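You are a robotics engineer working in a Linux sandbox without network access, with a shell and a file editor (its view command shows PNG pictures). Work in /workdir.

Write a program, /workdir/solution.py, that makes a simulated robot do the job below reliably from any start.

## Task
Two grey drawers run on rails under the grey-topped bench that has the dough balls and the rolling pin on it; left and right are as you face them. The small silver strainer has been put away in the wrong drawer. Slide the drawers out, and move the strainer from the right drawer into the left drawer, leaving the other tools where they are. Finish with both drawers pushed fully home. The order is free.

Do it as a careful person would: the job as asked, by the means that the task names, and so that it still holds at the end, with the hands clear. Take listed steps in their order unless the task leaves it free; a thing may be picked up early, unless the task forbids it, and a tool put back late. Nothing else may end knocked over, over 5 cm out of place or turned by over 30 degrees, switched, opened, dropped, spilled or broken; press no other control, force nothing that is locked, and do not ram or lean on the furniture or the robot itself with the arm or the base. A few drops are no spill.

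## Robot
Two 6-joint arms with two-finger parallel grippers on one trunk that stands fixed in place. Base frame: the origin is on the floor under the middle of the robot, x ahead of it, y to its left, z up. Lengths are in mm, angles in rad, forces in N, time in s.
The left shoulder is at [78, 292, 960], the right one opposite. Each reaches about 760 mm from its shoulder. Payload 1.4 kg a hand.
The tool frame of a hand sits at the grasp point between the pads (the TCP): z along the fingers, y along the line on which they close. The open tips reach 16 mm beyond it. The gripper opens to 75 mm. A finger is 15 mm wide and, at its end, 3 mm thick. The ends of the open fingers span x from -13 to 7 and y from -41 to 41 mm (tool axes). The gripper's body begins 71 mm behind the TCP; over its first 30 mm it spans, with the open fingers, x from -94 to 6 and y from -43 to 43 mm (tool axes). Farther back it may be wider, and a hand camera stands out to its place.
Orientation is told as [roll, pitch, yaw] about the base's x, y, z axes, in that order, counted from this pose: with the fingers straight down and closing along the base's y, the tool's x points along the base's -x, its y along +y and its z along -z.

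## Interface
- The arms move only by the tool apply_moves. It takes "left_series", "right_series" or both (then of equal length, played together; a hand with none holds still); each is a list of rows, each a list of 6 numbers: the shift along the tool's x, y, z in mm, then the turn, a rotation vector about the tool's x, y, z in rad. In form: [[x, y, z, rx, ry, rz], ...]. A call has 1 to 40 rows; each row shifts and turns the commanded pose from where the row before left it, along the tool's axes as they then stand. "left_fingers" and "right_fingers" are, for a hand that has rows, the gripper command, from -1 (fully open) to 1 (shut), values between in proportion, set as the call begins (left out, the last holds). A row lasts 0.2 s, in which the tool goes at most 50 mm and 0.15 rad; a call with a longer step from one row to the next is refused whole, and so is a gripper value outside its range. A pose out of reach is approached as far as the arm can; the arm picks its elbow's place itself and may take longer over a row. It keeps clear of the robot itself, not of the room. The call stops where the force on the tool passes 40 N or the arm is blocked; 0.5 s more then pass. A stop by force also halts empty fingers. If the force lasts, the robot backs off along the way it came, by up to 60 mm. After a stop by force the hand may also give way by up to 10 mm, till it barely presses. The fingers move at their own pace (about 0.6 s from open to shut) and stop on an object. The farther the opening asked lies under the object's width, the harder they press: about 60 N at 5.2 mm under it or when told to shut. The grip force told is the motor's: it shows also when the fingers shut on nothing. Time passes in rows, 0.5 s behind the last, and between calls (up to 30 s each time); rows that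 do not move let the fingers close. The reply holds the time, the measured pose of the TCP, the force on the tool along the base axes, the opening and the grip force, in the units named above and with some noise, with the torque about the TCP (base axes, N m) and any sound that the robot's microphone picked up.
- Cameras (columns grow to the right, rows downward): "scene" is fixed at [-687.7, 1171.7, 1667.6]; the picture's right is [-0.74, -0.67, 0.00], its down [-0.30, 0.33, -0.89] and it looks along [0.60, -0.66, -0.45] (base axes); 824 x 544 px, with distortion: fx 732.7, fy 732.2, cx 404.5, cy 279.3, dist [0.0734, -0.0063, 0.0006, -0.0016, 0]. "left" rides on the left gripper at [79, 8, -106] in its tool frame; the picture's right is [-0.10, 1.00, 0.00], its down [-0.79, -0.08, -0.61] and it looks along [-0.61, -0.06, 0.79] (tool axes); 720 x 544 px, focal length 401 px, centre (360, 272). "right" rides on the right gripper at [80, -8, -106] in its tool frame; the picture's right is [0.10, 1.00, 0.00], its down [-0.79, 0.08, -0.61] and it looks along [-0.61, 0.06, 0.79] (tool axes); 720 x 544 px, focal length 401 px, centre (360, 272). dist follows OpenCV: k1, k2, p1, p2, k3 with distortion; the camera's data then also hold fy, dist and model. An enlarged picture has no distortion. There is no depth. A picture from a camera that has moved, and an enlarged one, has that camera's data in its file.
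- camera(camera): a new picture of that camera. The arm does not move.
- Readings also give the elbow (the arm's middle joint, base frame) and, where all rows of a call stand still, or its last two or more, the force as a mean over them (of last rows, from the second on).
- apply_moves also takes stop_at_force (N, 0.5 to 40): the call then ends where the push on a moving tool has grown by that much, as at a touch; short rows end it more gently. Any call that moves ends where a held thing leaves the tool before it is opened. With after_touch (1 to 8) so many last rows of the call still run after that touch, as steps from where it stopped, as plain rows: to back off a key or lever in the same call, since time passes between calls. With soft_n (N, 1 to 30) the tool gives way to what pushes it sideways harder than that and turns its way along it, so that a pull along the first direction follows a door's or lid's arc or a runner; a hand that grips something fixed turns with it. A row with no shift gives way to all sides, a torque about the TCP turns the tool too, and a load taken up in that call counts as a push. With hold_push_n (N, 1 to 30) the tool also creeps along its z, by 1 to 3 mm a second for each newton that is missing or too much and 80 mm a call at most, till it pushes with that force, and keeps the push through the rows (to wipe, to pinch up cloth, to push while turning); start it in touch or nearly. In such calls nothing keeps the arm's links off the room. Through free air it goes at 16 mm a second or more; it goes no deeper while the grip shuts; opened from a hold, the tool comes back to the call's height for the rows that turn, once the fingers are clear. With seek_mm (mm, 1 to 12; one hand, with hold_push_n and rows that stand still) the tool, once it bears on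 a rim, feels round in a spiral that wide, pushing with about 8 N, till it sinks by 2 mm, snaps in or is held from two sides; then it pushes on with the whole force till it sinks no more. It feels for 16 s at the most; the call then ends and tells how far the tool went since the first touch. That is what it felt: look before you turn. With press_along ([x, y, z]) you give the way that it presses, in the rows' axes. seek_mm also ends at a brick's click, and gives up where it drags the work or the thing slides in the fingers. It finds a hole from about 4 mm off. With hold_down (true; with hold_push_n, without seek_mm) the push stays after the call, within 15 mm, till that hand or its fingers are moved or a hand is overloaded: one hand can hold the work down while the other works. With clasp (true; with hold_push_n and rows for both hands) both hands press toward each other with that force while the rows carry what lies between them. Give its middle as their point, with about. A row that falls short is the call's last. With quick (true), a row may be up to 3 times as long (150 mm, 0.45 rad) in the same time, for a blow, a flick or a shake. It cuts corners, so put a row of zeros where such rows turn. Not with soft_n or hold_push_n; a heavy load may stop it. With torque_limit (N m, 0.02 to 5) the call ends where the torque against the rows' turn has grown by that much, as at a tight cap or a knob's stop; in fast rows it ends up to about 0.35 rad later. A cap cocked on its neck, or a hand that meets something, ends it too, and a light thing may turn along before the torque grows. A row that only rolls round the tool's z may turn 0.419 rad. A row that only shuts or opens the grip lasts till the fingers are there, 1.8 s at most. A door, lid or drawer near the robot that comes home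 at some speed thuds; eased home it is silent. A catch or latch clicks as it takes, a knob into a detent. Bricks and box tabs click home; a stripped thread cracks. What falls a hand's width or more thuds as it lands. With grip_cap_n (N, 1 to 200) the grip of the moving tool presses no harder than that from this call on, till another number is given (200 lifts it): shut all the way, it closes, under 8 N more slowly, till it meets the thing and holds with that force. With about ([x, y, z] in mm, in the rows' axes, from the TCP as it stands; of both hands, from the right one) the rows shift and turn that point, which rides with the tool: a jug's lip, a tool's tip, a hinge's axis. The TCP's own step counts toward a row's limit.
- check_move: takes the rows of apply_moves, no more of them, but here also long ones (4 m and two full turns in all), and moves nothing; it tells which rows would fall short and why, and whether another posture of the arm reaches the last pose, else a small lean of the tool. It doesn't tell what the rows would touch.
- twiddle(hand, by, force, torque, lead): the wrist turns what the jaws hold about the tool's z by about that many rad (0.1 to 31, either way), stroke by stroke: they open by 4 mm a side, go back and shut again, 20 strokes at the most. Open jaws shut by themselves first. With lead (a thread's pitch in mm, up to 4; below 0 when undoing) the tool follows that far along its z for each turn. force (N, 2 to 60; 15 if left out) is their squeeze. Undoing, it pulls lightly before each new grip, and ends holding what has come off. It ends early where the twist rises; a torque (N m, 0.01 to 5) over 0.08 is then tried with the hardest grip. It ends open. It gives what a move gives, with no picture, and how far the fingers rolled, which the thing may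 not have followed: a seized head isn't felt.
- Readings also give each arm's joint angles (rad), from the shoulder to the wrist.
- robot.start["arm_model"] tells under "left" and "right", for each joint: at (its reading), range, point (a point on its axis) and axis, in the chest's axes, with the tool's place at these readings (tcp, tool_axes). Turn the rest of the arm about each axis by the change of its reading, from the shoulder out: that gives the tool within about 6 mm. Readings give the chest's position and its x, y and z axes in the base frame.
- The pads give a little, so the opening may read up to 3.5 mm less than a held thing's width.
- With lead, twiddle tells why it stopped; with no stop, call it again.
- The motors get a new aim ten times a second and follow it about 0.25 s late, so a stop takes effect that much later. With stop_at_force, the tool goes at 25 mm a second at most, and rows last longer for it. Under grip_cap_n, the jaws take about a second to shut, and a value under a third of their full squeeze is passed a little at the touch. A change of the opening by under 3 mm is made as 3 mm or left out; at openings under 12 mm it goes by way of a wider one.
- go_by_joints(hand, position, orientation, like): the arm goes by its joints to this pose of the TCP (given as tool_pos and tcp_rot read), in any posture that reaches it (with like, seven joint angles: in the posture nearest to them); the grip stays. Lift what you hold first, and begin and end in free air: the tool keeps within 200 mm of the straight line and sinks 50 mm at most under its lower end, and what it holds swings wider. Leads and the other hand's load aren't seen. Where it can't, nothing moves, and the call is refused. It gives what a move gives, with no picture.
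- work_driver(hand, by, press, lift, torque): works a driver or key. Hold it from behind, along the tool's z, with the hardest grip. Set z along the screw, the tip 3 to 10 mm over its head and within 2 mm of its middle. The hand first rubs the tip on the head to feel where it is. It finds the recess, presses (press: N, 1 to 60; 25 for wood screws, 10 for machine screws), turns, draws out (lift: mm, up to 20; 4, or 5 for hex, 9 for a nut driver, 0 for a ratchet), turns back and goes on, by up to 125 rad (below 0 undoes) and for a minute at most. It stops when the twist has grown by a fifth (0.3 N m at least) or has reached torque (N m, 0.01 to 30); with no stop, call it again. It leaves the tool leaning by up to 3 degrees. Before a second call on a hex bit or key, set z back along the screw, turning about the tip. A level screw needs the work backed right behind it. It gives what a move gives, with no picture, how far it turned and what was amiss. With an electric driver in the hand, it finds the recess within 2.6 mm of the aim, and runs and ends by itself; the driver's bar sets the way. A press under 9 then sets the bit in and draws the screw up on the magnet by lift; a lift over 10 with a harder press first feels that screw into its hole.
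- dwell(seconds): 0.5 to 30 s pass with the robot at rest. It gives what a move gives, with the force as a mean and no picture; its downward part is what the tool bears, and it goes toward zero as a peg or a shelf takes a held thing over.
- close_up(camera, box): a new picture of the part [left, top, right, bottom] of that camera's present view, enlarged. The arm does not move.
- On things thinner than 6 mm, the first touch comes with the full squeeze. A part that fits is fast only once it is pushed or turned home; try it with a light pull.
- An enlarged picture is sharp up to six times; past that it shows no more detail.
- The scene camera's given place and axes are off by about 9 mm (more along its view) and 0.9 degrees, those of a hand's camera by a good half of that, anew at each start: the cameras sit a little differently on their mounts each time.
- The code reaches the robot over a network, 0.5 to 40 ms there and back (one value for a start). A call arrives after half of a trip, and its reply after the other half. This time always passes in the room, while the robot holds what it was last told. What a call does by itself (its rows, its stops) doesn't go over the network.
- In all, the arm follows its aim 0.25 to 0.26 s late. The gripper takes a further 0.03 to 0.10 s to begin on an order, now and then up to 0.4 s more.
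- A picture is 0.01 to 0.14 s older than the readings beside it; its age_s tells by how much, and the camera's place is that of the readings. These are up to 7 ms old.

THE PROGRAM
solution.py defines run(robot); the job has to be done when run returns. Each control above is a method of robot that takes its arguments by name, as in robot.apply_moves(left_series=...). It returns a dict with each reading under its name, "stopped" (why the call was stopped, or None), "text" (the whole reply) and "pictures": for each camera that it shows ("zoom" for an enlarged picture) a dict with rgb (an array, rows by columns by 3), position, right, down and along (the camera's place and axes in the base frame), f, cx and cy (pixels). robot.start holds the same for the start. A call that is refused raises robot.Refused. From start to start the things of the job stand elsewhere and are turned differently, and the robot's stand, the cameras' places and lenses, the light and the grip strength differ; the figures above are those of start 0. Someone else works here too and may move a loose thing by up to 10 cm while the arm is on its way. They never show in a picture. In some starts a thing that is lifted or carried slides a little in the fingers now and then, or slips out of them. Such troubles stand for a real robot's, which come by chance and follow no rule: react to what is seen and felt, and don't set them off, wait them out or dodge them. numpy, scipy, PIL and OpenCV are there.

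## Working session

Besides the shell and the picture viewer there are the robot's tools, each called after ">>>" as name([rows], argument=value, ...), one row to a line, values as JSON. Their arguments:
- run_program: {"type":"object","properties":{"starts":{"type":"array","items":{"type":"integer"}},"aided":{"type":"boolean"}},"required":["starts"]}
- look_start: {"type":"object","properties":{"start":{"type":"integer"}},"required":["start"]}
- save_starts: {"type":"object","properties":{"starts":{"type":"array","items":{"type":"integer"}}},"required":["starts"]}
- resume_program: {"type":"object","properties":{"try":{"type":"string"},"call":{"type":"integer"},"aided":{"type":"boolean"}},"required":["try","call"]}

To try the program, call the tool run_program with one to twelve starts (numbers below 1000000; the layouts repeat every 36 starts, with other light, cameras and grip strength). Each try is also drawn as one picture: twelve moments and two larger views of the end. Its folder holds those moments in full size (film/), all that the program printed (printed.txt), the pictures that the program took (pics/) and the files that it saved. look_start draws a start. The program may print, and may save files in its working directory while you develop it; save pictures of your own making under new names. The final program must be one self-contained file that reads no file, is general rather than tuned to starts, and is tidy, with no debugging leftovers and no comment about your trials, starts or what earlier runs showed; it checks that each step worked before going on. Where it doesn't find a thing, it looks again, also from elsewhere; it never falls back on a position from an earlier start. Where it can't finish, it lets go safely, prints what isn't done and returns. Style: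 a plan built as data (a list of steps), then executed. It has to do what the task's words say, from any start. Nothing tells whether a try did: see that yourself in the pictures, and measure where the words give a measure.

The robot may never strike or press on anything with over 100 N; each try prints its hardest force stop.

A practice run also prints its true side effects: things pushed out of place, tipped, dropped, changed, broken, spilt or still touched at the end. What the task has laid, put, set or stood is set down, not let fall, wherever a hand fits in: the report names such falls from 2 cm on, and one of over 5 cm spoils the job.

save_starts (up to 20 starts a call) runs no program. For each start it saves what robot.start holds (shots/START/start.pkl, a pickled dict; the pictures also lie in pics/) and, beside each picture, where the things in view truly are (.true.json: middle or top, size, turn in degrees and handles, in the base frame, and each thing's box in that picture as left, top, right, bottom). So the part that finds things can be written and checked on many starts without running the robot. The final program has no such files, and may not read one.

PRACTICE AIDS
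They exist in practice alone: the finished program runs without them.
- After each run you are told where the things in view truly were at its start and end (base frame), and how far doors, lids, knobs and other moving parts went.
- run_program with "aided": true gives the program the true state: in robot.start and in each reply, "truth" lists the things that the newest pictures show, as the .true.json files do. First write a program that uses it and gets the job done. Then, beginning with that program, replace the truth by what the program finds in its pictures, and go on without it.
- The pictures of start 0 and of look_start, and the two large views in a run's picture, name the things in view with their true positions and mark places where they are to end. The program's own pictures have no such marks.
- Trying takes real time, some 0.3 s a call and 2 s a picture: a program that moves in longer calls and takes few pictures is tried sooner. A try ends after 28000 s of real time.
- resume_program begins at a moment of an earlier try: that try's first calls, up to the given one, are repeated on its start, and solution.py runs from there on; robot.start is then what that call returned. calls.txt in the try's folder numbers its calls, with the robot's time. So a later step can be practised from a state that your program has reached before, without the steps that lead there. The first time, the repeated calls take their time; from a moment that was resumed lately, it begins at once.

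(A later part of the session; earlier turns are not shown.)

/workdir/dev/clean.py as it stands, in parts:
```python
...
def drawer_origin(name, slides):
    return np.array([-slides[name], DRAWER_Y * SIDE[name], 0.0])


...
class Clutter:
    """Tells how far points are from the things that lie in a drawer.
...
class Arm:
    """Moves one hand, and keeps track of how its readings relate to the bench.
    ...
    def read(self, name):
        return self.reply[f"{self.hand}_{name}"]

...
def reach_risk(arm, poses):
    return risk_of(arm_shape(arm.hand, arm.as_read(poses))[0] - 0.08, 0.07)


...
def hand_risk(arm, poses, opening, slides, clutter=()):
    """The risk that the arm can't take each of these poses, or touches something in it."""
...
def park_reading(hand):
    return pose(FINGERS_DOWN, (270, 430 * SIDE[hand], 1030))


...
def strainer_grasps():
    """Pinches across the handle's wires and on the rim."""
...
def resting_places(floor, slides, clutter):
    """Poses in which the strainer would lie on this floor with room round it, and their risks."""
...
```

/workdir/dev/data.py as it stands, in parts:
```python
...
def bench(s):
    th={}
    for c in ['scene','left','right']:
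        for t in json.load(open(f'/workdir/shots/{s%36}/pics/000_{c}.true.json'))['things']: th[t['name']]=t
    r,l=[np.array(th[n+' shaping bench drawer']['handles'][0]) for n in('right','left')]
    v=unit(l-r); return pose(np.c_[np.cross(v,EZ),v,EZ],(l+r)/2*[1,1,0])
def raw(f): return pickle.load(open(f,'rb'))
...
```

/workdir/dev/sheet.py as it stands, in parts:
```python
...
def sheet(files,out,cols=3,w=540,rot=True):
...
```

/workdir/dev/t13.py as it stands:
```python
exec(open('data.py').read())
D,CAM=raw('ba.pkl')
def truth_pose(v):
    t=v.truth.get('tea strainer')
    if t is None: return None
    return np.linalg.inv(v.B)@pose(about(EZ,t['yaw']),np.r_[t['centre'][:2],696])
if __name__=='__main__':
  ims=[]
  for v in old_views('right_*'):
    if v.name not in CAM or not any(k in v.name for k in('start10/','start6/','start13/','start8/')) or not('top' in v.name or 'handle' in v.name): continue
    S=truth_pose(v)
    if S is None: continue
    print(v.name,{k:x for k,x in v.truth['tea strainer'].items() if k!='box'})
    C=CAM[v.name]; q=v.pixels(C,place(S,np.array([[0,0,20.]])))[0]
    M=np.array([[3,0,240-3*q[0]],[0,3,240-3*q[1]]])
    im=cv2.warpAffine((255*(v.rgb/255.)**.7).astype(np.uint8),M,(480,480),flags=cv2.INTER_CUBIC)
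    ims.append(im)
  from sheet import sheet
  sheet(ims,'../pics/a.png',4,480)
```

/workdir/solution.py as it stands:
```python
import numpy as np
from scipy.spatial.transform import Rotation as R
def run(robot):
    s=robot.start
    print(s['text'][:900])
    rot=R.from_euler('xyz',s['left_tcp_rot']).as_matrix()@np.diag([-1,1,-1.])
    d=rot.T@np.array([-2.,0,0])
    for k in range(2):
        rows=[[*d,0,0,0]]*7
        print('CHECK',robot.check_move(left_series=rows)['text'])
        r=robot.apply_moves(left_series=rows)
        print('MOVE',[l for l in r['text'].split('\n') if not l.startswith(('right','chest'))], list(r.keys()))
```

```bash
cd /workdir && cp dev/keep_solution.py solution.py; for s in 37 54; do echo == $s; awk '/^STRAINER/{c++} c==1' runs/009_start$s/log.txt | cut -c1-250 | sed -e 's/slides \[[^]]*\] \[[^]]*\]//' | head -64; grep STRAINER runs/009_start$s/log.txt | tail -1; done
```

```text
== 37
STRAINER [15, 16, 17, 18] [-148.7 -180.4  730.1] -178 [13.   0.9 55.8] [0.3 0.7] 0.73 1.9s
TRANSFER 1.88 right width 3 [33.   7.2  3.6] z [-2.9  3.4 -8.9] out [  0.   0. 112.] to [105.  -72.  730.2] -80 in [  0.   0. 112.] 3.2s
  r 135.7 20 [-181.7 -188.1  857.5] lag [-1.9  0.3  4.4] [ 0.7 -0.5 -0.2] F [-4.9 -2.7 -0.3] op 75.1 0.1
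  r 137.0 4 [-181.6 -188.1  857.6] lag [-1.8  0.3  4.5] [ 0.7 -0.5 -0.2] F [-4.2 -1.6 -0.2] op 75.1 0.1
LOOK 19 right BAD {'left': 0, 'right': 27, 'rest': 26} 0.80 corr [0. 0. 0.] [-0.  0.  0.] off [-0.9 -2.1 -0.5]  [521.0, -179.0, 720.0] -178.0 3 [694.0, 745.0]
  r 138.8 4 [-181.7 -188.3  857.4] lag [-1.9  0.1  4.3] [ 0.5 -0.2 -0.2] F [-4.  -2.1 -1.3] op 28.4 0.0
  r 141.0 8 [-178.5 -187.1  793.9] lag [1.3 1.3 7.8] [ 0.6 -0.5 -0.2] F [-0.1  0.   2.5] op 28.4 0.1
  r 141.7 1 [-178.5 -187.   794. ] lag [1.3 1.4 7.9] [ 0.6 -0.5 -0.2] F [0.3 0.1 1.9] op 28.4 0.0
  r 142.4 1 [-179.4 -187.9  787.6] lag [1.4 1.7 7.8] [ 0.6 -0.5 -0.2] F [ 0.2 -0.1  2.1] op 28.4 0.0
  r 143.1 1 [-179.4 -188.   786.4] lag [1.7 2.  7.7] [ 0.6 -0.6 -0.2] F [ 0.5 -0.2  1.2] op 28.4 0.0
  settle miss 0.6 sag [-1.3 -1.6 -7.5]
LOOK 20 right BAD {'left': 0, 'right': 9, 'rest': 0} 0.53 corr [0. 0. 0.] [-0. -0.  0.] off [-0.9 -2.1 -0.5]  [521.0, -179.0, 720.0] -178.0 3 [694.0, 745.0]
  r 144.0 1 [-179.5 -188.   786.4] lag [1.6 2.  7.7] [ 0.6 -0.5 -0.2] F [ 0.1 -0.4  2.1] op 28.4 0.1
  settle miss 0.6 sag [-1.3 -1.6 -7.5]
  r 145.7 6 [-179.8 -187.5  741.3] lag [1.3 2.5 7.6] [ 0.6 -0.5 -0.2] F [ 0.2 -0.5  2.6] op 28.4 0.1
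  settle miss 1.0 sag [-1.3 -1.6 -7.5]
LOOK 21 right BAD {'left': 0, 'right': 0, 'rest': 0} 0.00 corr [0. 0. 0.] [ 0. -0.  0.] off [-0.9 -2.1 -0.5]  [521.0, -179.0, 720.0] -178.0 3 [694.0, 745.0]
  r 148.2 4 [-180.  -187.8  740.6] lag [1.1 2.2 6.9] [ 0.6 -0.6 -0.2] F [-0.6 -0.4  3.2] op 4.3 29.6
LOOK 22 right BAD {'left': 0, 'right': 0, 'rest': 0} 0.00 corr [0. 0. 0.] [-0. -0.  0.] off [-0.9 -2.1 -0.5]  [512.0, -206.0, 723.0] 150.0 10 [687.0, 759.0]
  r 152.2 17 [-186.4 -190.3  840.2] lag [-5.3 -0.3 -5.5] [-0.   1.2 -0.3] F [ 0.5 -0.7 -2. ] op 4.3 29.9
LOOK 23 right good {'left': 0, 'right': 34, 'rest': 29} 0.84 corr [-0.7  1.3  2.8] [0.9 1.4 0. ] off [-0.2 -3.4 -3.4]  [505.0, -209.0, 820.0] 151.0 7 [787.0, 852.0]
  r 156.9 19 [-205.4   75.8  851.6] lag [-0.  -1.1  5.6] [ 0.2 -0.4 -0.5] F [-7.2 -8.6 -1.4] op 4.1 27.9
  r 157.6 1 [-205.3   75.9  851.8] lag [ 0.1 -1.   5.8] [ 0.1 -0.4 -0.6] F [-3.5 -4.6 -0.5] op 4.1 28.0
  r 158.3 1 [-204.1   77.3  853.3] lag [ 0.3 -1.7  6. ] [ 0.1 -0.3 -0.5] F [-4.4 -5.1 -0.8] op 4.1 27.9
  settle miss 1.2 sag [-0.3  0.5 -6.1]
LOOK 24 right good {'left': 5, 'right': 0, 'rest': 103} 0.99 corr [-0.2 -6.3 -4.1] [ 2.7 -1.  -0.7] off [0.1 2.9 0.8]  [429.0, 143.0, 820.0] -110.0 3 [794.0, 846.0]
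  r 161.4 12 [-204.7   80.3  790.3] lag [-0.2  1.3 10. ] [ 0.2 -0.8 -0.2] F [-0.2  0.7  1.7] op 4.1 28.3
  r 162.2 1 [-204.7   80.3  790.3] lag [-0.2  1.3 10. ] [ 0.2 -0.8 -0.2] F [-0.9  0.2  1.8] op 4.1 27.9
  r 162.9 1 [-204.7   79.4  786.5] lag [-0.7  1.9  9.3] [ 0.  -0.7 -0.2] F [-1.   0.5  0.7] op 4.1 27.4
  settle miss 1.1 sag [ 0.1 -1.  -9.3]
  r 164.6 6 [-198.7   89.4  754.2] lag [ 5.3 11.9 22. ] [ 2.4 -1.9 -0.1] F [-0.4 -0.1  3.8] op 4.1 28.2
  r 166.1 2 [-202.5   84.1  740.5] lag [ 5.9 15.3 15.1] [ 3.2 -1.5  0.1] F [2.9 3.4 2.4] op 3.5 27.8
  r 167.4 1 [-203.5   82.3  741.1] lag [ 6.2 18.  15. ] [ 3.6 -1.8  0.1] F [2.1 3.6 2.6] op 3.0 27.4
  r 168.1 1 [-204.    80.4  741.8] lag [ 6.2 17.9 15.4] [ 3.5 -1.8  0. ] F [2.6 3.4 1.8] op 2.7 27.4
  settle miss 2.0 sag [ -6.1 -16.  -15. ]
LOOK 25 right BAD {'left': 6, 'right': 0, 'rest': 5} 0.65 corr [0. 0. 0.] [-0. -0. -0.] off [0.1 2.9 0.8]  [435.0, 153.0, 745.0] -115.0 32 [673.0, 817.0]
  r 169.8 4 [-212.6   66.9  732.8] lag [-2.5  4.5  6.4] [ 1.1 -0.1  0. ] F [-3.6 -3.5  1.1] op 14.9 0.2
LOOK 26 right BAD {'left': 0, 'right': 0, 'rest': 0} 0.00 corr [0. 0. 0.] [-0.  0.  0.] off [0.1 2.9 0.8] 
  r 173.8 17 [-215.3   62.   830.4] lag [-5.2 -0.4 -8. ] [-0.3  0.9  0.1] F [-1.6 -2.4 -3.3] op 14.9 0.0
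  r 179.2 21 [-355.7 -430.4 1031.2] lag [-3.6  2.4  2. ] [ 0.3 -0.6 -0.4] F [-2.   2.3 -2.8] op 14.9 0.0
  l 182.5 13 [-234.4  183.9  955.8] lag [-2.5  3.9  3.7] [ 0.3 -0.7  0.3] F [-7.4  2.6 -2.7] op 74.5 0.1
LOOK 27 left good {'left': 51, 'right': 10, 'rest': 123} 0.84 corr [-0.7 -0.9  1.5] [ 0.2  0.3 -0.1] off [ 0.  -4.  -0.6]  [430.0, 135.0, 739.0] -116.0 25 [678.0, 801.0]
  l 184.8 7 [-229.1  250.4  934.2] lag [-2.8  0.6  5.9] [ 0.3 -0.4  0.1] F [-1.7 -0.6  1.3] op 74.5 0.0
LOOK 28 left good {'left': 92, 'right': 20, 'rest': 76} 0.76 corr [-1.2 -3.7  0.9] [ 0.3 -0.2 -0. ] off [ 1.2 -0.3 -1.5]  [430.0, 135.0, 739.0] -116.0 25 [678.0, 801.0]
  l 186.9 6 [-163.9  198.9  928.3] lag [-3.   3.3  4.3] [-0.2 -0.6 -0.1] F [-8.2  2.7 -3. ] op 74.5 0.1
LOOK 29 left good {'left': 0, 'right': 0, 'rest': 125} 0.81 corr [ 4.1  4.4 -2.8] [-0.   0.2 -0. ] off [-2.9 -4.7  1.3]  [430.0, 135.0, 739.0] -116.0 25 [678.0, 801.0]
STRAINER [27, 28, 29] [-210.3   91.2  729.2] -114 [-11.8   0.9  56.1] [-0.6 60.4] 0.65 1.6s
== 54
STRAINER [15, 16, 17, 18] [ -62.7 -172.6  729.4] 4 [12.9  0.2 55.8] [-0.4  0.2] 0.59 1.9s
TRANSFER 2.38 right width 3 [ -2.4 -33.    3.2] z [ 6.  0. -8.] out [  0.   0. 112.] to [129.   80.  730.2] 70 in [  0.   0. 112.] 3.1s
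  r 140.5 11 [ -66.7 -208.   843. ] lag [-3.3 -2.2 -0.8] [-0.2  0.6  0.2] F [ 1.4  0.4 -0.2] op 74.9 0.0
  r 141.8 4 [ -65.9 -207.8  843.5] lag [-2.5 -2.  -0.3] [-0.2  0.4  0.2] F [-2.  -0.1  0.7] op 74.9 0.0
LOOK 19 right good {'left': 0, 'right': 0, 'rest': 78} 0.66 corr [  2.9  -4.  -10.9] [ 3.4  1.3 -3.3] off [-4.7 -0.4  9.9]  [567.0, -226.0, 720.0] 5.0 3 [694.0, 745.0]
  r 143.7 4 [ -60.7 -210.8  834.6] lag [-0.3 -1.   1.7] [-0.1 -0.2 -0.1] F [-2.7 -1.   1.2] op 28.5 0.1
  r 146.7 12 [ -64.  -204.2  748.1] lag [-0.7  1.6  1.3] [-0.4  0.1 -0. ] F [-2.4  0.8  2.7] op 28.5 0.1
  r 147.4 1 [ -64.  -204.3  748.2] lag [-0.7  1.5  1.4] [-0.4  0.1 -0. ] F [-2.6 -0.2  2.4] op 28.5 0.2
  r 148.1 1 [ -64.7 -204.8  747. ] lag [-1.9  2.1  1.3] [-0.4  0.1 -0.1] F [-2.5 -0.5  2.2] op 28.5 0.0
  r 148.8 1 [ -63.4 -206.   746.2] lag [-1.7  1.8  0.6] [-0.4  0.1 -0.1] F [-4.  -0.1  3. ] op 28.5 0.0
  settle miss 0.7 sag [ 1.6 -1.9 -1.2]
LOOK 20 right BAD {'left': 0, 'right': 0, 'rest': 27} 0.44 corr [0. 0. 0.] [ 0. -0.  0.] off [-4.7 -0.4  9.9]  [567.0, -226.0, 720.0] 5.0 3 [694.0, 745.0]
  r 149.7 1 [ -63.4 -206.   746.2] lag [-1.7  1.8  0.6] [-0.4  0.1 -0.1] F [-3.8  0.4  2.3] op 28.5 0.0
  settle miss 0.7 sag [ 1.6 -1.9 -1.2]
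  r 150.6 2 [ -63.6 -206.   730.4] lag [-1.9  1.8 -0.2] [-0.5  0.4 -0.2] F [-4.7  0.5  2. ] op 28.5 0.0
  settle miss 1.5 sag [ 1.6 -1.9 -1.2]
LOOK 21 right BAD {'left': 0, 'right': 0, 'rest': 0} 0.00 corr [0. 0. 0.] [-0.  0. -0.] off [-4.7 -0.4  9.9]  [567.0, -226.0, 720.0] 5.0 3 [694.0, 745.0]
  r 153.5 4 [ -56.5 -203.1  736.9] lag [5.1 4.8 6.3] [ 0.6 -1.4  0.4] F [-2.4  1.5  2.4] op 3.4 28.4
LOOK 22 right BAD {'left': 0, 'right': 0, 'rest': 0} 0.00 corr [0. 0. 0.] [ 0. -0.  0.] off [-4.7 -0.4  9.9]  [576.0, -224.0, 720.0] 3.0 8 [692.0, 748.0]
  r 157.4 16 [ -65.9 -205.4  828.8] lag [ -4.2   2.3 -13.8] [0.1 1.1 0.1] F [-0.6  0.8 -2.4] op 3.0 25.5
LOOK 23 right good {'left': 0, 'right': 0, 'rest': 90} 0.66 corr [-5.6  4.6 -0.4] [-0.3 -0.4 -0.2] off [ 1.  -4.9 10.3]  [566.0, -226.0, 807.0] 2.0 10 [774.0, 839.0]
  r 164.9 33 [-160.1  244.5  847. ] lag [2.6 0.7 3.5] [ 0.4 -0.4 -0.7] F [ 6.2  5.9 -0.3] op 3.0 25.4
  r 165.6 1 [-160.3  244.5  846.5] lag [2.4 0.7 3. ] [ 0.3 -0.3 -0.8] F [0.6 0.9 1.1] op 3.0 25.6
  r 166.3 1 [-164.7  243.   836.1] lag [ 1.3 -1.9 -6. ] [-0.5  0.5 -0.6] F [ 4.6  3.6 -0.2] op 3.0 26.2
  r 167.1 1 [-164.6  244.8  842.3] lag [ 1.1 -2.4 -6.7] [-0.2  0.2 -0.4] F [-9.8 -9.7  0.2] op 3.0 26.1
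  r 167.8 1 [-163.1  246.3  848.5] lag [ 2.4 -1.6 -2.4] [ 0.2 -0.1 -0.4] F [-6.8 -7.  -1.6] op 3.0 25.9
  settle miss 4.0 sag [-1.2  2.1  6.2]
LOOK 24 right BAD {'left': 3, 'right': 0, 'rest': 26} 0.27 corr [0. 0. 0.] [0. 0. 0.] off [ 1.  -4.9 10.3]  [481.0, 156.0, 819.0] 67.0 14 [780.0, 858.0]
  r 170.7 11 [-163.2  248.7  790.2] lag [2.2 0.7 6.3] [ 0.3 -0.3 -0.3] F [-0.6 -0.5  1.1] op 3.0 25.5
  r 171.4 1 [-163.2  248.7  790.2] lag [2.2 0.7 6.3] [ 0.3 -0.3 -0.3] F [0. 0. 1.] op 3.0 25.6
  r 172.4 2 [-163.4  249.2  784.9] lag [ 2.9  3.5 11. ] [ 0.8 -0.7 -0.3] F [1.4 1.1 3.1] op 3.0 25.9
  r 173.1 1 [-163.1  250.1  783.2] lag [ 3.9  7.1 15. ] [ 1.6 -1.1  0.1] F [1.7 0.7 2.7] op 3.0 26.0
  r 173.8 1 [-166.8  245.7  771.6] lag [1.2 6.1 7.8] [ 1.2 -0.4  0.3] F [1.8 2.5 1. ] op 3.0 25.8
  settle miss 6.6 sag [ -3.6  -6.2 -13.9]
  r 175.5 6 [-165.6  247.9  743.1] lag [ 2.4  8.3 24.3] [ 1.8 -0.8  0.1] F [-5.7 -5.8  8. ] op 3.4 29.1
  r 176.2 1 [-165.2  247.7  742.7] lag [ 1.8  9.7 26. ] [ 1.8 -0.8  0.1] F [-6.5 -6.2  7. ] op 3.4 29.3
  r 177.0 1 [-164.   248.1  743.1] lag [ 2.4 11.6 26.4] [ 2.  -0.8  0.2] F [-1.3 -1.3  6.4] op 3.4 30.1
  r 177.7 1 [-163.6  248.2  742.8] lag [ 3.  13.5 26.1] [ 2.3 -1.   0.1] F [2.4 2.5 5.2] op 3.8 29.5
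  settle miss 10.4 sag [ -2.3 -11.2 -16. ]
LOOK 25 right BAD {'left': 0, 'right': 0, 'rest': 19} 0.35 corr [0. 0. 0.] [-0.  0.  0.] off [ 1.  -4.9 10.3]  [478.0, 158.0, 721.0] 68.0 8 [692.0, 751.0]
  r 179.4 4 [-165.1  245.8  733.9] lag [ 1.6 11.1 17.2] [ 1.7 -0.6  0.1] F [-1.6 -0.2  3.5] op 14.4 0.0
LOOK 26 right BAD {'left': 0, 'right': 0, 'rest': 12} 0.23 corr [0. 0. 0.] [-0.  0. -0.] off [ 1.  -4.9 10.3]  [478.0, 151.0, 720.0] 70.0 5 [694.0, 746.0]
  r 183.5 17 [-169.7  234.5  811.7] lag [ -2.8  -0.2 -17. ] [-0.8  0.8  0. ] F [-1.4 -0.7 -2. ] op 14.8 0.1
  r 189.8 26 [-411.6 -373.2 1016.9] lag [-1.1  4.1 -2.8] [ 0.1 -0.7 -0.4] F [-1.5  2.7 -2.2] op 14.8 0.0
  l 194.3 19 [-251.2  204.4  974.1] lag [-1.8 -1.9  1.3] [ 0.4 -0.3 -0.4] F [-5.3 -0.2 -2.4] op 74.9 0.0
LOOK 27 left good {'left': 80, 'right': 0, 'rest': 126} 0.90 corr [0.  1.8 0.7] [-0.4 -0.6  0.3] off [ 3.3 -3.2 -1. ]  [477.0, 150.0, 720.0] 70.0 3 [694.0, 745.0]
  l 198.2 15 [-245.5  250.5  911. ] lag [ 0.6 -0.7  3.2] [-0.4 -0.1  0.5] F [ 5.7 -0.5  2.5] op 74.9 0.0
LOOK 28 left good {'left': 77, 'right': 14, 'rest': 77} 0.82 corr [ 0.8 -0.9  1.8] [ 0.6 -0.1 -0.5] off [ 2.5 -2.3 -2.7]  [477.0, 150.0, 720.0] 70.0 3 [694.0, 745.0]
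  l 202.3 16 [-158.5  187.5  915.3] lag [-1.8 -1.5  3.4] [ 0.4  0.1 -0.3] F [-7.5  0.4 -1.6] op 74.9 0.1
LOOK 29 left good {'left': 9, 'right': 0, 'rest': 80} 0.86 corr [-3.5  0.4 -0.4] [-0.4 -0.5  0.5] off [ 6.  -2.6 -2.3]  [477.0, 150.0, 720.0] 70.0 3 [694.0, 745.0]
STRAINER [27, 28, 29] [-177.8  242.7  730. ] 69 [13.3 -0.9 55.7] [ 0.2 -0.2] 0.68 1.5s
```

```bash
cd /workdir/dev && cat sheet.py data.py t17.py t18.py; cat > wv.py <<'EOF'
import sys,pickle,cv2
from sheet import sheet
def load(run,n):
    d=pickle.load(open(f'/workdir/runs/{run}/w{n:03d}.pkl','rb')); d['rgb']=cv2.imdecode(d['rgb'],1); return d
if __name__=='__main__':
    ims=[]
    for a in sys.argv[1:]:
        run,ns=a.split(':')
        ims+=[load(run,int(n))['rgb'] for n in ns.split(',')]
    sheet(ims,'../pics/a.png',min(4,len(ims)) if len(ims)>6 else 3,480 if len(ims)>6 else 600)
EOF
python3 wv.py 009_start37:19,21,22,23 009_start54:19,21,22,23 009_start36:23,25,26,27
```

```text
import sys
from PIL import Image, ImageDraw
def sheet(files,out,cols=3,w=540,rot=True):
    ims=[]
    for f in files:
        im=Image.open(f).convert('RGB') if isinstance(f,str) else Image.fromarray(f)
        if rot and not(isinstance(f,str) and ('scene' in f or 'film' in f)): im=im.rotate(180)
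        im=im.resize((w,int(w*im.height/im.width)),Image.LANCZOS)
        if isinstance(f,str): ImageDraw.Draw(im).text((3,3),f[-32:],fill=(255,255,0))
        ims.append(im)
    h=max(i.height for i in ims); rows=-(-len(ims)//cols)
    W=Image.new('RGB',(cols*w,rows*h))
    for k,im in enumerate(ims): W.paste(im,((k%cols)*w,(k//cols)*h))
    W.save(out)
if __name__=='__main__':
    sheet(sys.argv[4:],sys.argv[1],int(sys.argv[2]),int(sys.argv[3]))
import pickle,glob,json,os,time,sys
for _f in ('a_base.py','b_view.py','c_bench.py','d_strainer.py'): exec(open('/workdir/dev/'+_f).read())
np.set_printoptions(suppress=True,precision=1,linewidth=200)
SIDE={'left':1,'right':-1}
def bench(s):
    th={}
    for c in ['scene','left','right']:
        for t in json.load(open(f'/workdir/shots/{s%36}/pics/000_{c}.true.json'))['things']: th[t['name']]=t
    r,l=[np.array(th[n+' shaping bench drawer']['handles'][0]) for n in('right','left')]
    v=unit(l-r); return pose(np.c_[np.cross(v,EZ),v,EZ],(l+r)/2*[1,1,0])
def raw(f): return pickle.load(open(f,'rb'))
def old_views(pattern='*',runs='00[78]_*'):
    cache='/workdir/dev/mounts.pkl'; M=raw(cache) if os.path.exists(cache) else {}
    for d in sorted(glob.glob('/workdir/runs/'+runs)):
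        if '007_start12' in d: continue
        s=int(d.split('start')[1])
        for h in SIDE:
            if (d,h) not in M:
                ps=[raw(f'{d}/v_{h}_home{t}.pkl') for t in('','_open') if os.path.exists(f'{d}/v_{h}_home{t}.pkl')]
                M[d,h]=mount_error([View(p,p['tool'],p['opening'],np.zeros(3)) for p in ps]); pickle.dump(M,open(cache,'wb'))
        for f in sorted(glob.glob(f'{d}/v_{pattern}.pkl')):
            p=raw(f); v=View(p,p['tool'],p['opening'],M[d,p['hand']]); v.name=f[14:-4]; v.B=bench(s); v.truth={t['name']:t for t in p['truth'] or []}; v.hand=p['hand']
            v.slides={n:v.truth.get(n+' shaping bench drawer',{}).get('now') for n in SIDE}
            yield v
exec(open('t13.py').read().split("if __name__")[0])
from itertools import groupby
ims=[]
for name in ('left','right'):
  for run,g in [(k,list(x)) for k,x in groupby(old_views(name+'_top*','008*'),key=lambda v:v.name.split('/')[0])][:12:2]:
    V=list(g); sl={n:([v.slides[n] for v in V if v.slides[n] is not None]+[300])[0] for n in SIDE}
    for v in V:
        T=np.linalg.inv(v.B)@v.tool; R=square_up(v,(T@v.mount)[:3,:3],12); g=pose(R@v.mount[:3,:3].T,T[:3,3])@v.mount
        v.camera=fit_edges(v,g,sl,SHUT).camera
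    S=truth_pose(V[0])@pose(position=(45.6,0,-696))@AT_REST if name=='right' else None
    t=time.time(); c=Clutter(V,name,sl,S); print(run,time.time()-t)
    h=((c.distance==0)*np.arange(25)*4).max(2)
    im=cv2.resize(cv2.applyColorMap((h*4).clip(0,255).astype(np.uint8),cv2.COLORMAP_TURBO)[::-1,::-1],(320,390),interpolation=0)
    ims.append(np.vstack([im,cv2.resize((V[0].rgb*(1-.6*V[0].busy[...,None]*[1,1,0])).astype(np.uint8)[::-1,::-1,::-1],(320,242))]))
cv2.imwrite('../pics/a.png',np.vstack([np.hstack(ims[:6]),np.hstack(ims[6:])]))
exec(open('data.py').read()); exec(open('clean.py').read())
class R: start={}
def mkarms(B):
    arms=[Arm(R,h) for h in SIDE]
    for a in arms:
        a.bench=B; a.bench_turn=B[:3,:3]; P=park_reading(a.hand); a.reply={a.hand+'_tcp_rot':[0,0,0],a.hand+'_tool_pos':P[:3,3],a.hand+'_opening':75}
    return arms
if __name__=='__main__':
  seen=set()
  for s in range(36):
    B=bench(s); key=tuple(B[:2,3].round())
    if key in seen: continue
    seen.add(key); arms=mkarms(B); sl=dict(SHUT); line=f'{s} {B[:2,3]}'; t=time.time()
    for n,goal in (('right',320),('left',320),('left',0),('right',0)):
        line+=f' | {n[0]}:'
        for k in range(4):
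            if abs(sl[n]-goal)<12: break
            p=plan_stroke(arms,n,goal,sl)
            if p is None: line+=' none'; break
            sl[n]=p[2]; line+=f' {p[0].hand[0]}{p[1].astype(int)}{p[2]:.0f}'
        if n=='left' and goal:
            for m in SIDE:
              o=drawer_origin(m,sl); line+=' V'+str(np.array([[plan_view(a,o+e,o+tg,sl)[0] for e,tg in DRAWER_VIEWS] for a in arms]).min(0))
    t2=time.time(); plan_travel(arms[0],backed(bar_grip('left',SHUT,np.array([-90,50,0.])),60),SHUT)
    print(line,round(t2-t,1),round(time.time()-t2,1),flush=True)
```

View /workdir/pics/a.png

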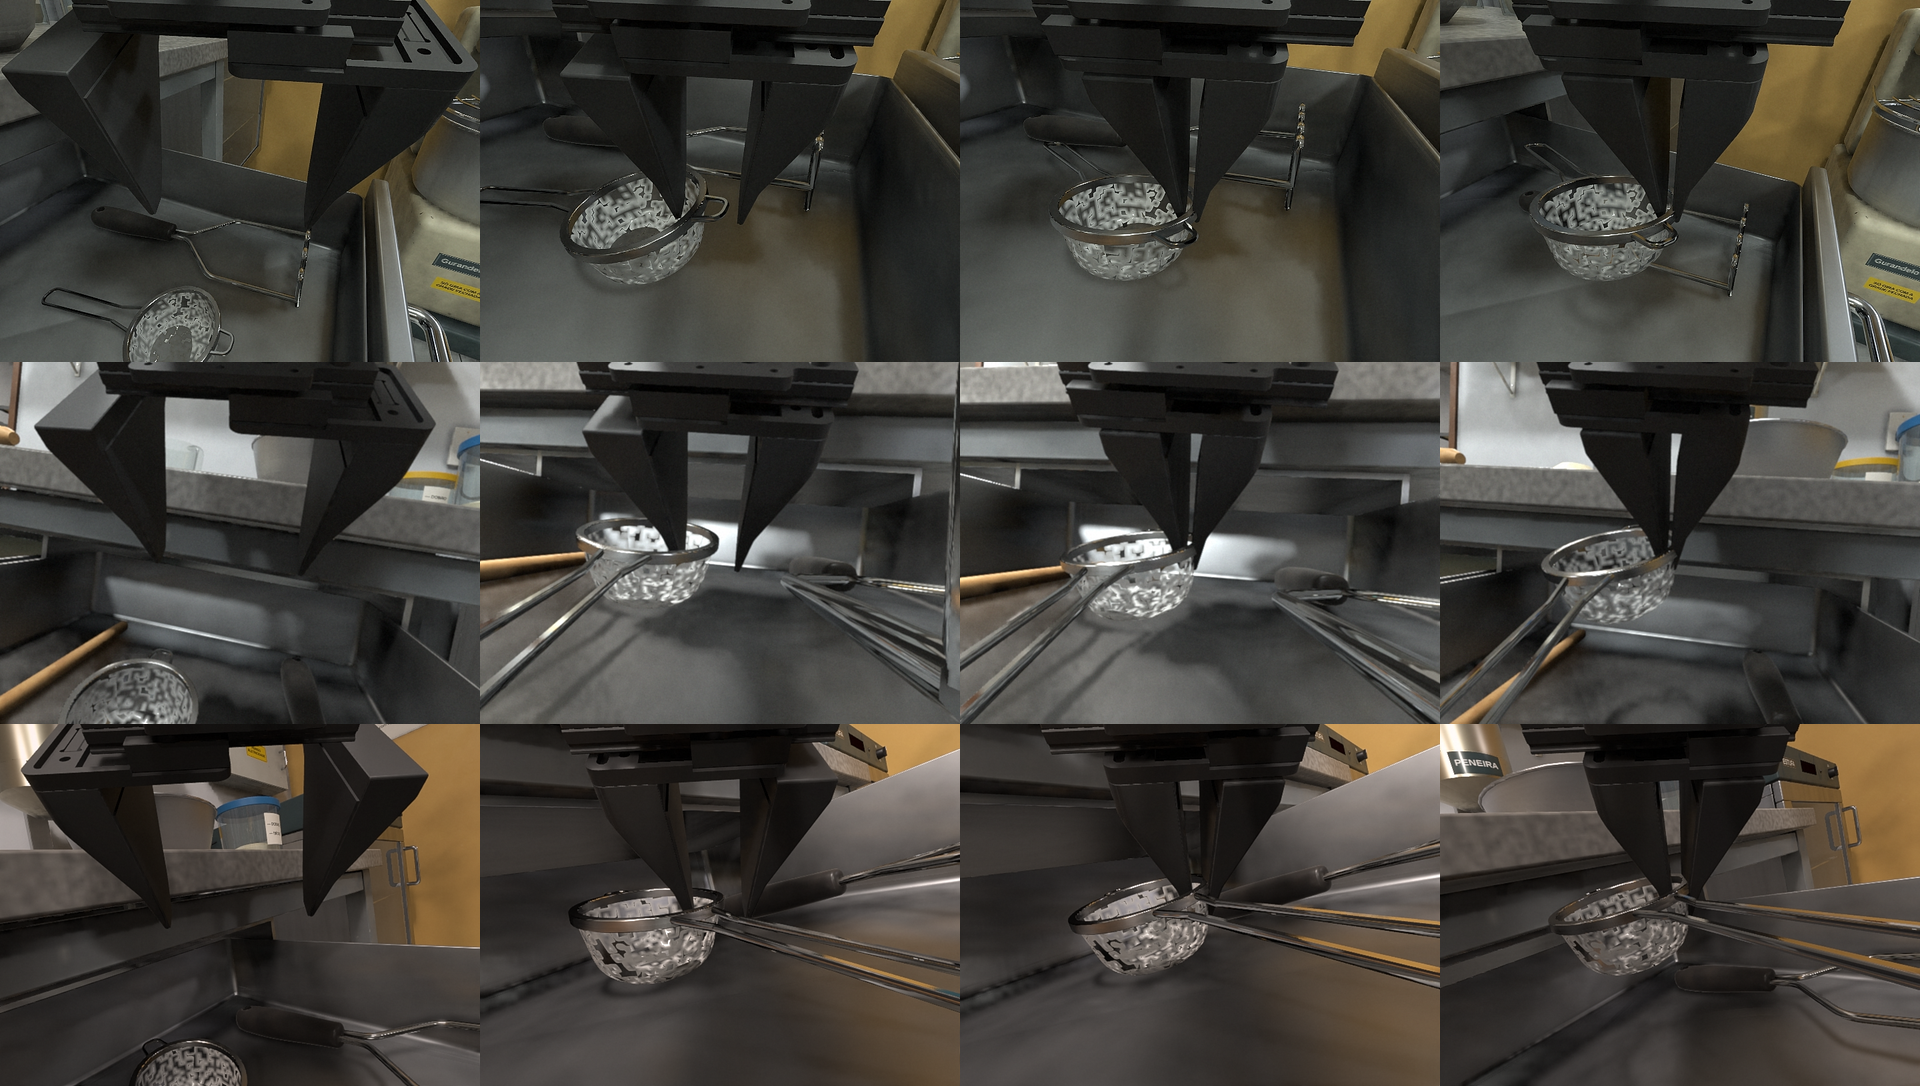

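```bash
cd /workdir && grep -E "LOOK|STROKE|TROUBLE|FIND|BENCH|MOUNT" runs/009_start50/log.txt | cut -c1-220; grep -E "LOOK|STROKE|TROUBLE|TRANSF|STRAINER" runs/009_start38/log.txt | cut -c1-230; cd dev; python3 wv.py 009_start50:7,8,9 009_start36:9,10,35
```

```text
MOUNT [-1.9 -2.3  2.7]
MOUNT [-0.7 -3.  -1.2]
FIND 5 {'left': 141, 'right': 68, 'rest': 161} 0.90
FIND 6 {'left': 43, 'right': 121, 'rest': 151} 0.85
BENCH [523.1  46.1  -0. ] [ 0.   0.  -0.5]
STROKE right 320.0 ('right', array([90., 35.,  0.]), 70.0) 1.0s
LOOK 7 right good {'left': 8, 'right': 67, 'rest': 30} 0.85 corr [-1.4 -2.4  1.3] [-0.1 -0.3  0.2] off [ 1.4  1.2 -4.2] slides [0.  0.4] [0.0, 0.0] [745.0, -130.0, 720.0] -178.0 0 [696.0, 743.0]
LOOK 8 right good {'left': 0, 'right': 71, 'rest': 24} 0.77 corr [-5.4 -3.4  3.7] [-0.4 -0.1  0. ] off [ 6.9  4.5 -7.8] slides [ 0.  75.1] [0.0, 71.3] [674.0, -129.0, 720.0] -178.0 3 [694.0, 745.0]
STROKE right 320.0 ('right', array([90., 10.,  0.]), 280.8100349870627) 0.8s
LOOK 9 right BAD {'left': 0, 'right': 41, 'rest': 13} 0.74 corr [0. 0. 0.] [-0. -0.  0.] off [ 6.9  4.5 -7.8] slides [ 0.  75.1] [0.0, 71.3] [674.0, -129.0, 720.0] -178.0 3 [694.0, 745.0]
STROKE right 320.0 ('left', array([-90.,  45., -30.]), 320.0) 0.7s
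LOOK 12 left good {'left': 0, 'right': 67, 'rest': 29} 0.67 corr [0.6 5.8 0.8] [1.  1.  1.3] off [ 3.6 -3.5 -0.4] slides [0.  3.1] [0.0, 0.0]
LOOK 13 left good {'left': 0, 'right': 82, 'rest': 38} 0.86 corr [ 3.1 -1.6 -2.6] [-0.5  0.8  0.8] off [ 0.3 -4.5  2.2] slides [  0. 319.] [0.0, 314.7]
STROKE right 320.0 None 0.1s
STROKE left 320.0 ('left', array([-90.,  35.,   0.]), 50.0) 0.8s
LOOK 14 left good {'left': 42, 'right': 0, 'rest': 27} 0.64 corr [-2.5 -3.1  2.6] [ 1.2 -1.7 -1.1] off [-0.1 -0.6 -0.4] slides [  2.8 319. ] [0.0, 314.7]
LOOK 15 left good {'left': 53, 'right': 0, 'rest': 34} 0.74 corr [0.4 0.  0.5] [-0.   0.3  0. ] off [-0.3 -0.9 -0.9] slides [ 50.2 319. ] [48.7, 314.7]
STROKE left 320.0 ('left', array([-90.,  15.,  10.]), 260.0489595505373) 0.7s
LOOK 16 left good {'left': 67, 'right': 0, 'rest': 19} 0.85 corr [-3.5 -1.3  2.7] [ 0.2 -0.3 -0.3] off [ 1.2  2.5 -3.7] slides [ 52.7 319. ] [48.7, 314.7]
LOOK 17 left BAD {'left': 47, 'right': 0, 'rest': 3} 0.79 corr [0. 0. 0.] [ 0. -0. -0.] off [ 1.2  2.5 -3.7] slides [259.6 319. ] [256.7, 314.7] [667.0, 210.0, 720.0] 51.0 3 [694.0, 745.0]
STROKE left 320.0 None 0.2s
LOOK 18 left good {'left': 34, 'right': 0, 'rest': 145} 0.85 corr [ 3.  -1.2 -3.6] [ 0.1 -0.8 -0.1] off [-1.8  1.3 -0.1] slides [255.7 319. ] [256.7, 314.7] [667.0, 210.0, 720.0] 51.0 3 [694.0, 745.0]
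LOOK 19 left good {'left': 71, 'right': 8, 'rest': 99} 0.74 corr [ 1.3 -0.4 -0.5] [ 0.5 -0.2 -0.1] off [-3.   0.6  0.4] slides [256.3 319. ] [256.7, 314.7] [667.0, 210.0, 720.0] 51.0 3 [694.0, 745.0]
LOOK 20 left good {'left': 0, 'right': 0, 'rest': 133} 0.85 corr [-2.9  0.6  2.1] [-0.2 -0.2 -0.1] off [-0.5  2.3 -1.7] slides [256.3 319. ] [256.7, 314.7] [667.0, 210.0, 720.0] 51.0 3 [694.0, 745.0]
LOOK 21 left good {'left': 78, 'right': 0, 'rest': 108} 0.79 corr [ 0.6  2.2 -0.6] [-0.4 -0.3  0.1] off [ 0.6  0.2 -1.1] slides [256.6 319. ] [256.7, 314.7] [667.0, 210.0, 720.0] 51.0 3 [694.0, 745.0]
LOOK 22 left good {'left': 35, 'right': 61, 'rest': 121} 0.85 corr [ 1.6 -0.5  1. ] [-1.2 -0.4  0.3] off [-0.8 -0.5 -2.1] slides [258.1 315.9] [256.7, 314.7] [667.0, 210.0, 720.0] 51.0 3 [694.0, 745.0]
LOOK 23 left good {'left': 28, 'right': 62, 'rest': 87} 0.83 corr [-1.6  0.2  0.2] [ 0.4 -0.2  0.1] off [ 0.4  0.5 -2.2] slides [258.8 315.8] [256.7, 314.7] [667.0, 210.0, 720.0] 51.0 3 [694.0, 745.0]
LOOK 24 left good {'left': 11, 'right': 6, 'rest': 108} 0.82 corr [ 0.7 -0.1 -0.4] [-0.2  0.  -0.2] off [-0.1  0.1 -1.8] slides [258.8 315.8] [256.7, 314.7] [667.0, 210.0, 720.0] 51.0 3 [694.0, 745.0]
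LOOK 25 left good {'left': 7, 'right': 66, 'rest': 72} 0.78 corr [ 4.1  1.  -2. ] [-0.2 -0.   0. ] off [-2.3 -3.6  0.1] slides [258.8 313. ] [256.7, 314.7] [667.0, 210.0, 720.0] 51.0 3 [694.0, 745.0]
STRAINER [22, 23, 24, 25] [  -7.1 -168.4  732.2] 6 [14.3 -0.  55.5] [ 2.5 -0.3] 0.68 2.0s
TRANSFER 3.20 left width 3 [-11.   31.9   3.1] z [ 6.2 -0.  -7.8] out [-40.   0. 112.] to [249.   48.  730.2] 40 in [-40.   0. 112.] 3.1s
LOOK 26 left good {'left': 0, 'right': 0, 'rest': 102} 0.76 corr [-8.5 -1.5 -2.7] [2.4 0.2 1.9] off [2.6 3.6 2.9] slides [258.8 313. ] [256.7, 314.7] [667.0, 210.0, 720.0] 51.0 3 [694.0, 745.0]
LOOK 27 left BAD {'left': 0, 'right': 0, 'rest': 10} 0.48 corr [0. 0. 0.] [ 0. -0.  0.] off [2.6 3.6 2.9] slides [258.8 313. ] [256.7, 314.7] [667.0, 210.0, 720.0] 51.0 3 [694.0, 745.0]
LOOK 28 left BAD {'left': 0, 'right': 0, 'rest': 7} 0.88 corr [0. 0. 0.] [-0.  0.  0.] off [2.6 3.6 2.9] slides [258.8 313. ] [256.7, 314.7] [667.0, 210.0, 720.0] 51.0 3 [694.0, 745.0]
LOOK 29 left BAD {'left': 0, 'right': 0, 'rest': 6} 0.43 corr [0. 0. 0.] [ 0. -0.  0.] off [2.6 3.6 2.9] slides [258.8 313. ] [256.7, 314.7] [689.0, 209.0, 725.0] 79.0 7 [693.0, 757.0]
LOOK 30 left good {'left': 0, 'right': 0, 'rest': 85} 0.67 corr [ 3.   2.9 -1.9] [-0.9  0.2 -0.3] off [ 2.6 -0.6  4.8] slides [258.8 313. ] [256.7, 314.7] [656.0, 183.0, 816.0] 79.0 6 [784.0, 847.0]
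LOOK 31 left BAD {'left': 0, 'right': 0, 'rest': 40} 0.47 corr [0. 0. 0.] [ 0.  0. -0.] off [ 2.6 -0.6  4.8] slides [258.8 313. ] [256.7, 314.7] [405.0, 452.0, 837.0] 114.0 7 [808.0, 866.0]
LOOK 32 left BAD {'left': 0, 'right': 0, 'rest': 10} 0.67 corr [0. 0. 0.] [ 0. -0.  0.] off [ 2.6 -0.6  4.8] slides [258.8 313. ] [256.7, 314.7] [446.0, 485.0, 735.0] 115.0 15 [700.0, 771.0]
LOOK 33 left BAD {'left': 0, 'right': 0, 'rest': 1} 0.11 corr [0. 0. 0.] [-0. -0. -0.] off [ 2.6 -0.6  4.8] slides [258.8 313. ] [256.7, 314.7] [440.0, 490.0, 735.0] 129.0 24 [677.0, 793.0]
LOOK 34 left good {'left': 23, 'right': 0, 'rest': 157} 0.91 corr [-0.5 -4.4  6.4] [ 1.7  0.2 -2.4] off [-0.2  2.8 -1.6] slides [258.8 313. ] [256.7, 314.7] [434.0, 507.0, 727.0] 165.0 15 [682.0, 773.0]
LOOK 35 left good {'left': 60, 'right': 5, 'rest': 85} 0.71 corr [ 1.3 -2.8 -0.2] [ 0.4 -0.   0.1] off [-3.2  3.8 -1.4] slides [257.7 313. ] [256.7, 314.7] [434.0, 507.0, 727.0] 165.0 15 [682.0, 773.0]
LOOK 36 left good {'left': 0, 'right': 0, 'rest': 140} 0.88 corr [-1.1  3.   0. ] [-0.1 -0.1  0. ] off [-0.3  2.6 -1.4] slides [257.7 313. ] [256.7, 314.7] [434.0, 507.0, 727.0] 165.0 15 [682.0, 773.0]
STRAINER [34, 35, 36] [-27.1 243.  728.8] 122 [11.7  0.6 56.1] [-1.   2.6] 0.61 1.5s
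STROKE left 0.0 ('left', array([-90.,  10.,   0.]), 99.12146220980972) 0.7s
LOOK 37 left good {'left': 56, 'right': 0, 'rest': 5} 0.75 corr [1.6 0.1 3. ] [0.2 0.8 0.2] off [-1.3  1.3 -4.4] slides [258.9 313. ] [256.7, 314.7]
LOOK 38 left BAD {'left': 48, 'right': 0, 'rest': 3} 0.85 corr [0. 0. 0.] [ 0. -0.  0.] off [-1.3  1.3 -4.4] slides [ 95.6 313. ] [96.5, 314.7]
STROKE left 0.0 ('left', array([-90.,  45.,   0.]), 0.0) 0.3s
LOOK 39 left good {'left': 56, 'right': 0, 'rest': 60} 0.75 corr [-0.5  1.5 -2.9] [ 0.3 -0.1  0.4] off [ 0.1  0.6 -1.6] slides [ 98.7 313. ] [96.5, 314.7] [548.0, 621.0, 727.0] 165.0 15 [682.0, 773.0]
TROUBLE in run_rows the left arm was stopped: stopped in row 6 (left hand): the force on the tool passed its limit at 40 N (the readings are from after the stop); the commanded pose is now the measured one
TROUBLE in command the left arm was stopped: stopped in row 6 (left hand): the force on the tool passed its limit at 40 N (the readings are from after the stop); the commanded pose is now the measured one
```

View /workdir/pics/a.png

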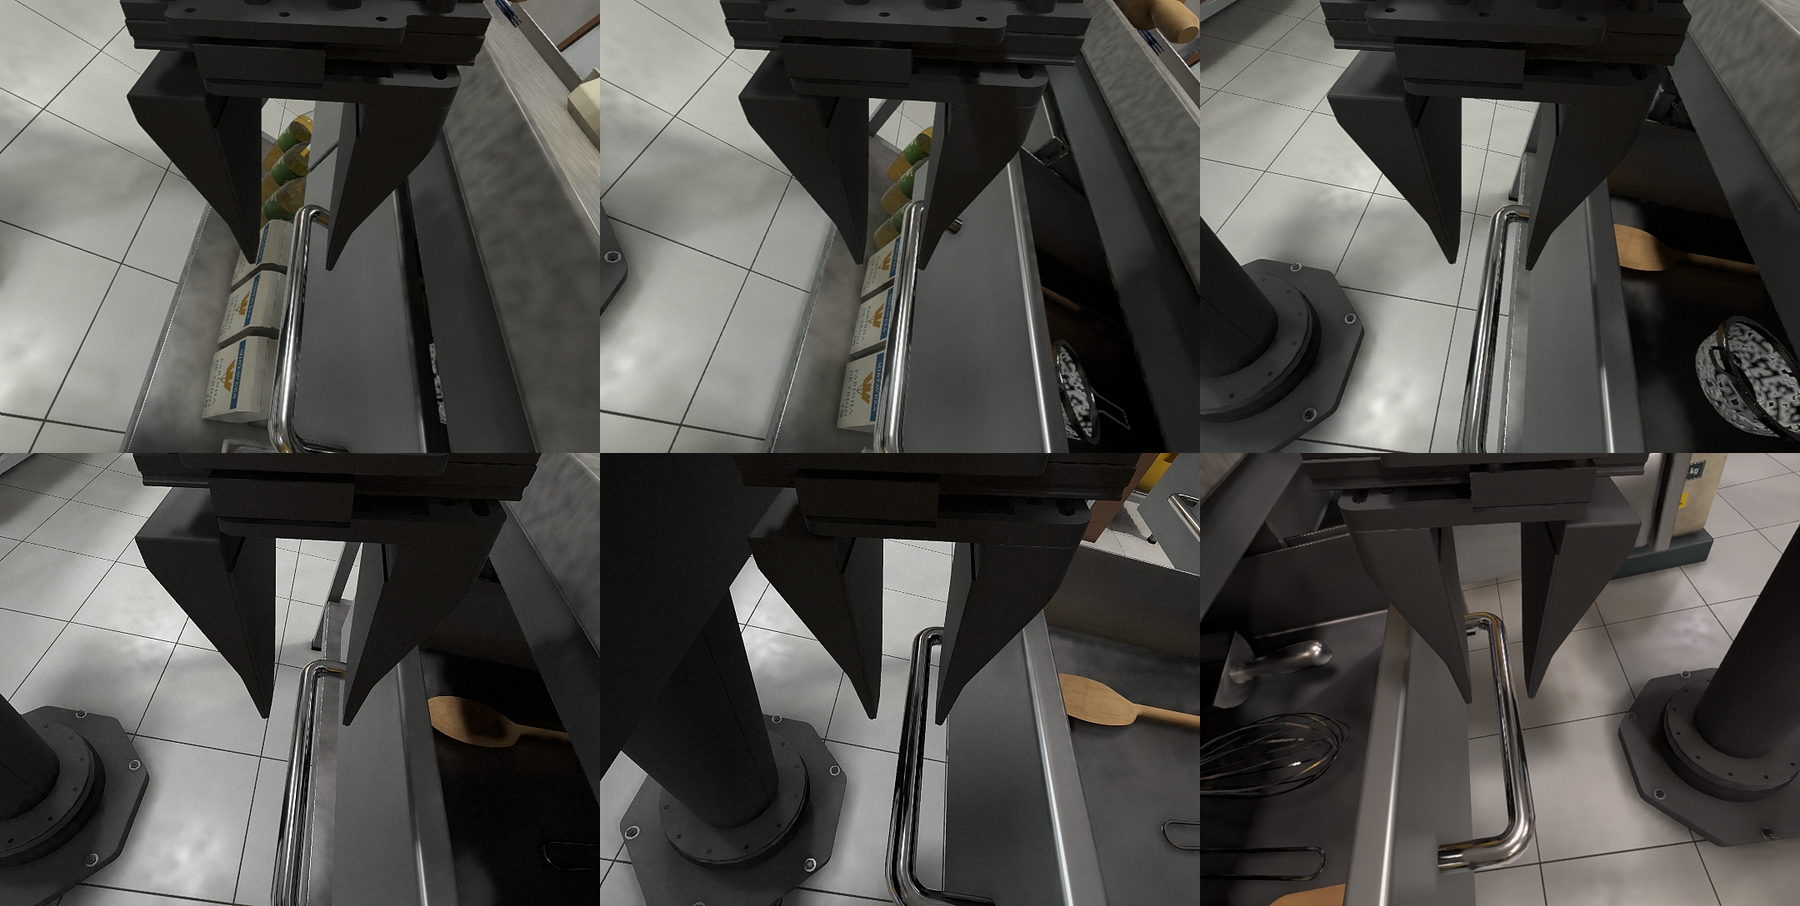

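```bash
cd /workdir/dev && cat > pl.py <<'EOF'
exec(open('data.py').read()); exec(open('clean.py').read())
class R: start={}
def load_plan(f):
    d=raw(f); arms=[]
    for a in d['arms']:
        x=Arm(R,a['hand']); x.__dict__.update(a); P=park_reading(x.hand); x.reply={x.hand+'_tcp_rot':[0,0,0],x.hand+'_tool_pos':P[:3,3],x.hand+'_opening':75}; arms.append(x)
    cl=[]
    for c in d['clutter']:
        x=Clutter.__new__(Clutter); x.__dict__.update(c); cl.append(x)
    return arms,d['strainer'],d['floor'],d['slides'],cl
def yaw(S): return round(float(np.degrees(np.arctan2(S[1,0],S[0,0]))))
def hmap(c):
    h=((c.distance==0)*np.arange(25)*4).max(2)
    return cv2.resize(cv2.applyColorMap((h*4).clip(0,255).astype(np.uint8),cv2.COLORMAP_TURBO)[::-1,::-1],(324,392),interpolation=0)
EOF
cat > t19.py <<'EOF'
exec(open('pl.py').read())
ims=[]
for f in sorted(glob.glob('../runs/009*/plan*.pkl')):
    arms,S,floor,slides,cl=load_plan(f); ims.append(np.hstack([hmap(c) for c in cl]))
    print(f,S[:3,3],yaw(S),arms[0].bench[:2,3])
    G=[g for g in strainer_grasps()]
    for a in arms:
      for w in (14,3):
        T=np.array([g.tool for g in G if g.width==w])
        r=reach_risk(a,S@T); h=hand_risk(a,S@T,32,slides); c=hand_risk(a,S@T,32,slides,cl); k=np.argmin(c)
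        print('  ',a.hand,w,'pick: min reach %.2f'%r.min(),'room %.2f'%h.min(),'all %.2f'%c.min())
    places,pr=resting_places(floor,slides,cl)
    for k in (0,10,100,400): print('   place',k,places[k,:3,3]-drawer_origin('left',slides),yaw(places[k]),'%.2f'%pr[k])
cv2.imwrite('../pics/a.png',np.vstack([np.hstack(ims[:2]),np.hstack(ims[2:4])]))
EOF
OMP_NUM_THREADS=1 python3 t19.py
```

```text
../runs/009_start36/plan022.pkl [  -3.2 -182.4  731.2] 3 [572.4  48.7]
   left 14 pick: min reach 0.00 room 0.10 all 0.18
   left 3 pick: min reach 0.00 room 0.07 all 0.31
   right 14 pick: min reach 0.00 room 0.08 all 0.16
   right 3 pick: min reach 0.00 room 0.05 all 0.24
   place 0 [137.  120.  730.2] 180 0.21
   place 10 [249.   48.  730.2] -10 0.26
   place 100 [233.   56.  730.2] 170 0.48
   place 400 [225.   56.  730.2] 100 0.65
../runs/009_start37/plan018.pkl [-148.7 -180.4  730.1] -178 [623.4  -1.3]
   left 14 pick: min reach 13.12 room 13.12 all 13.12
   left 3 pick: min reach 0.00 room 0.23 all 0.45
   right 14 pick: min reach 0.00 room 0.12 all 0.22
   right 3 pick: min reach 0.00 room 0.00 all 0.01
   place 0 [137.  112.  730.2] -170 0.22
   place 10 [249.   48.  730.2] 0 0.26
   place 100 [105.  -48.  730.2] -80 0.47
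   place 400 [265.   48.  730.2] -30 0.65
../runs/009_start38/plan025.pkl [  -7.1 -168.4  732.2] 6 [583.4 370.4]
   left 14 pick: min reach 0.00 room 0.14 all 0.59
   left 3 pick: min reach 0.00 room 0.11 all 0.28
   right 14 pick: min reach 21.43 room 21.43 all 21.43
   right 3 pick: min reach 148.41 room 148.41 all 148.41
   place 0 [137.   72.  730.2] 180 0.22
   place 10 [113.  -56.  730.2] -170 0.34
   place 100 [129.   72.  730.2] -150 0.57
   place 400 [233.   48.  730.2] -170 0.65
../runs/009_start54/plan018.pkl [ -62.7 -172.6  729.4] 4 [673.8 -41.6]
   left 14 pick: min reach 148.41 room 148.41 all 148.41
   left 3 pick: min reach 148.41 room 148.41 all 148.41
   right 14 pick: min reach 0.00 room 0.14 all 0.15
   right 3 pick: min reach 0.00 room 0.01 all 0.08
   place 0 [113.  -64.  730.2] -80 0.19
   place 10 [289.   48.  730.2] -10 0.26
   place 100 [225.   48.  730.2] -20 0.46
   place 400 [265.   48.  730.2] 100 0.65
```

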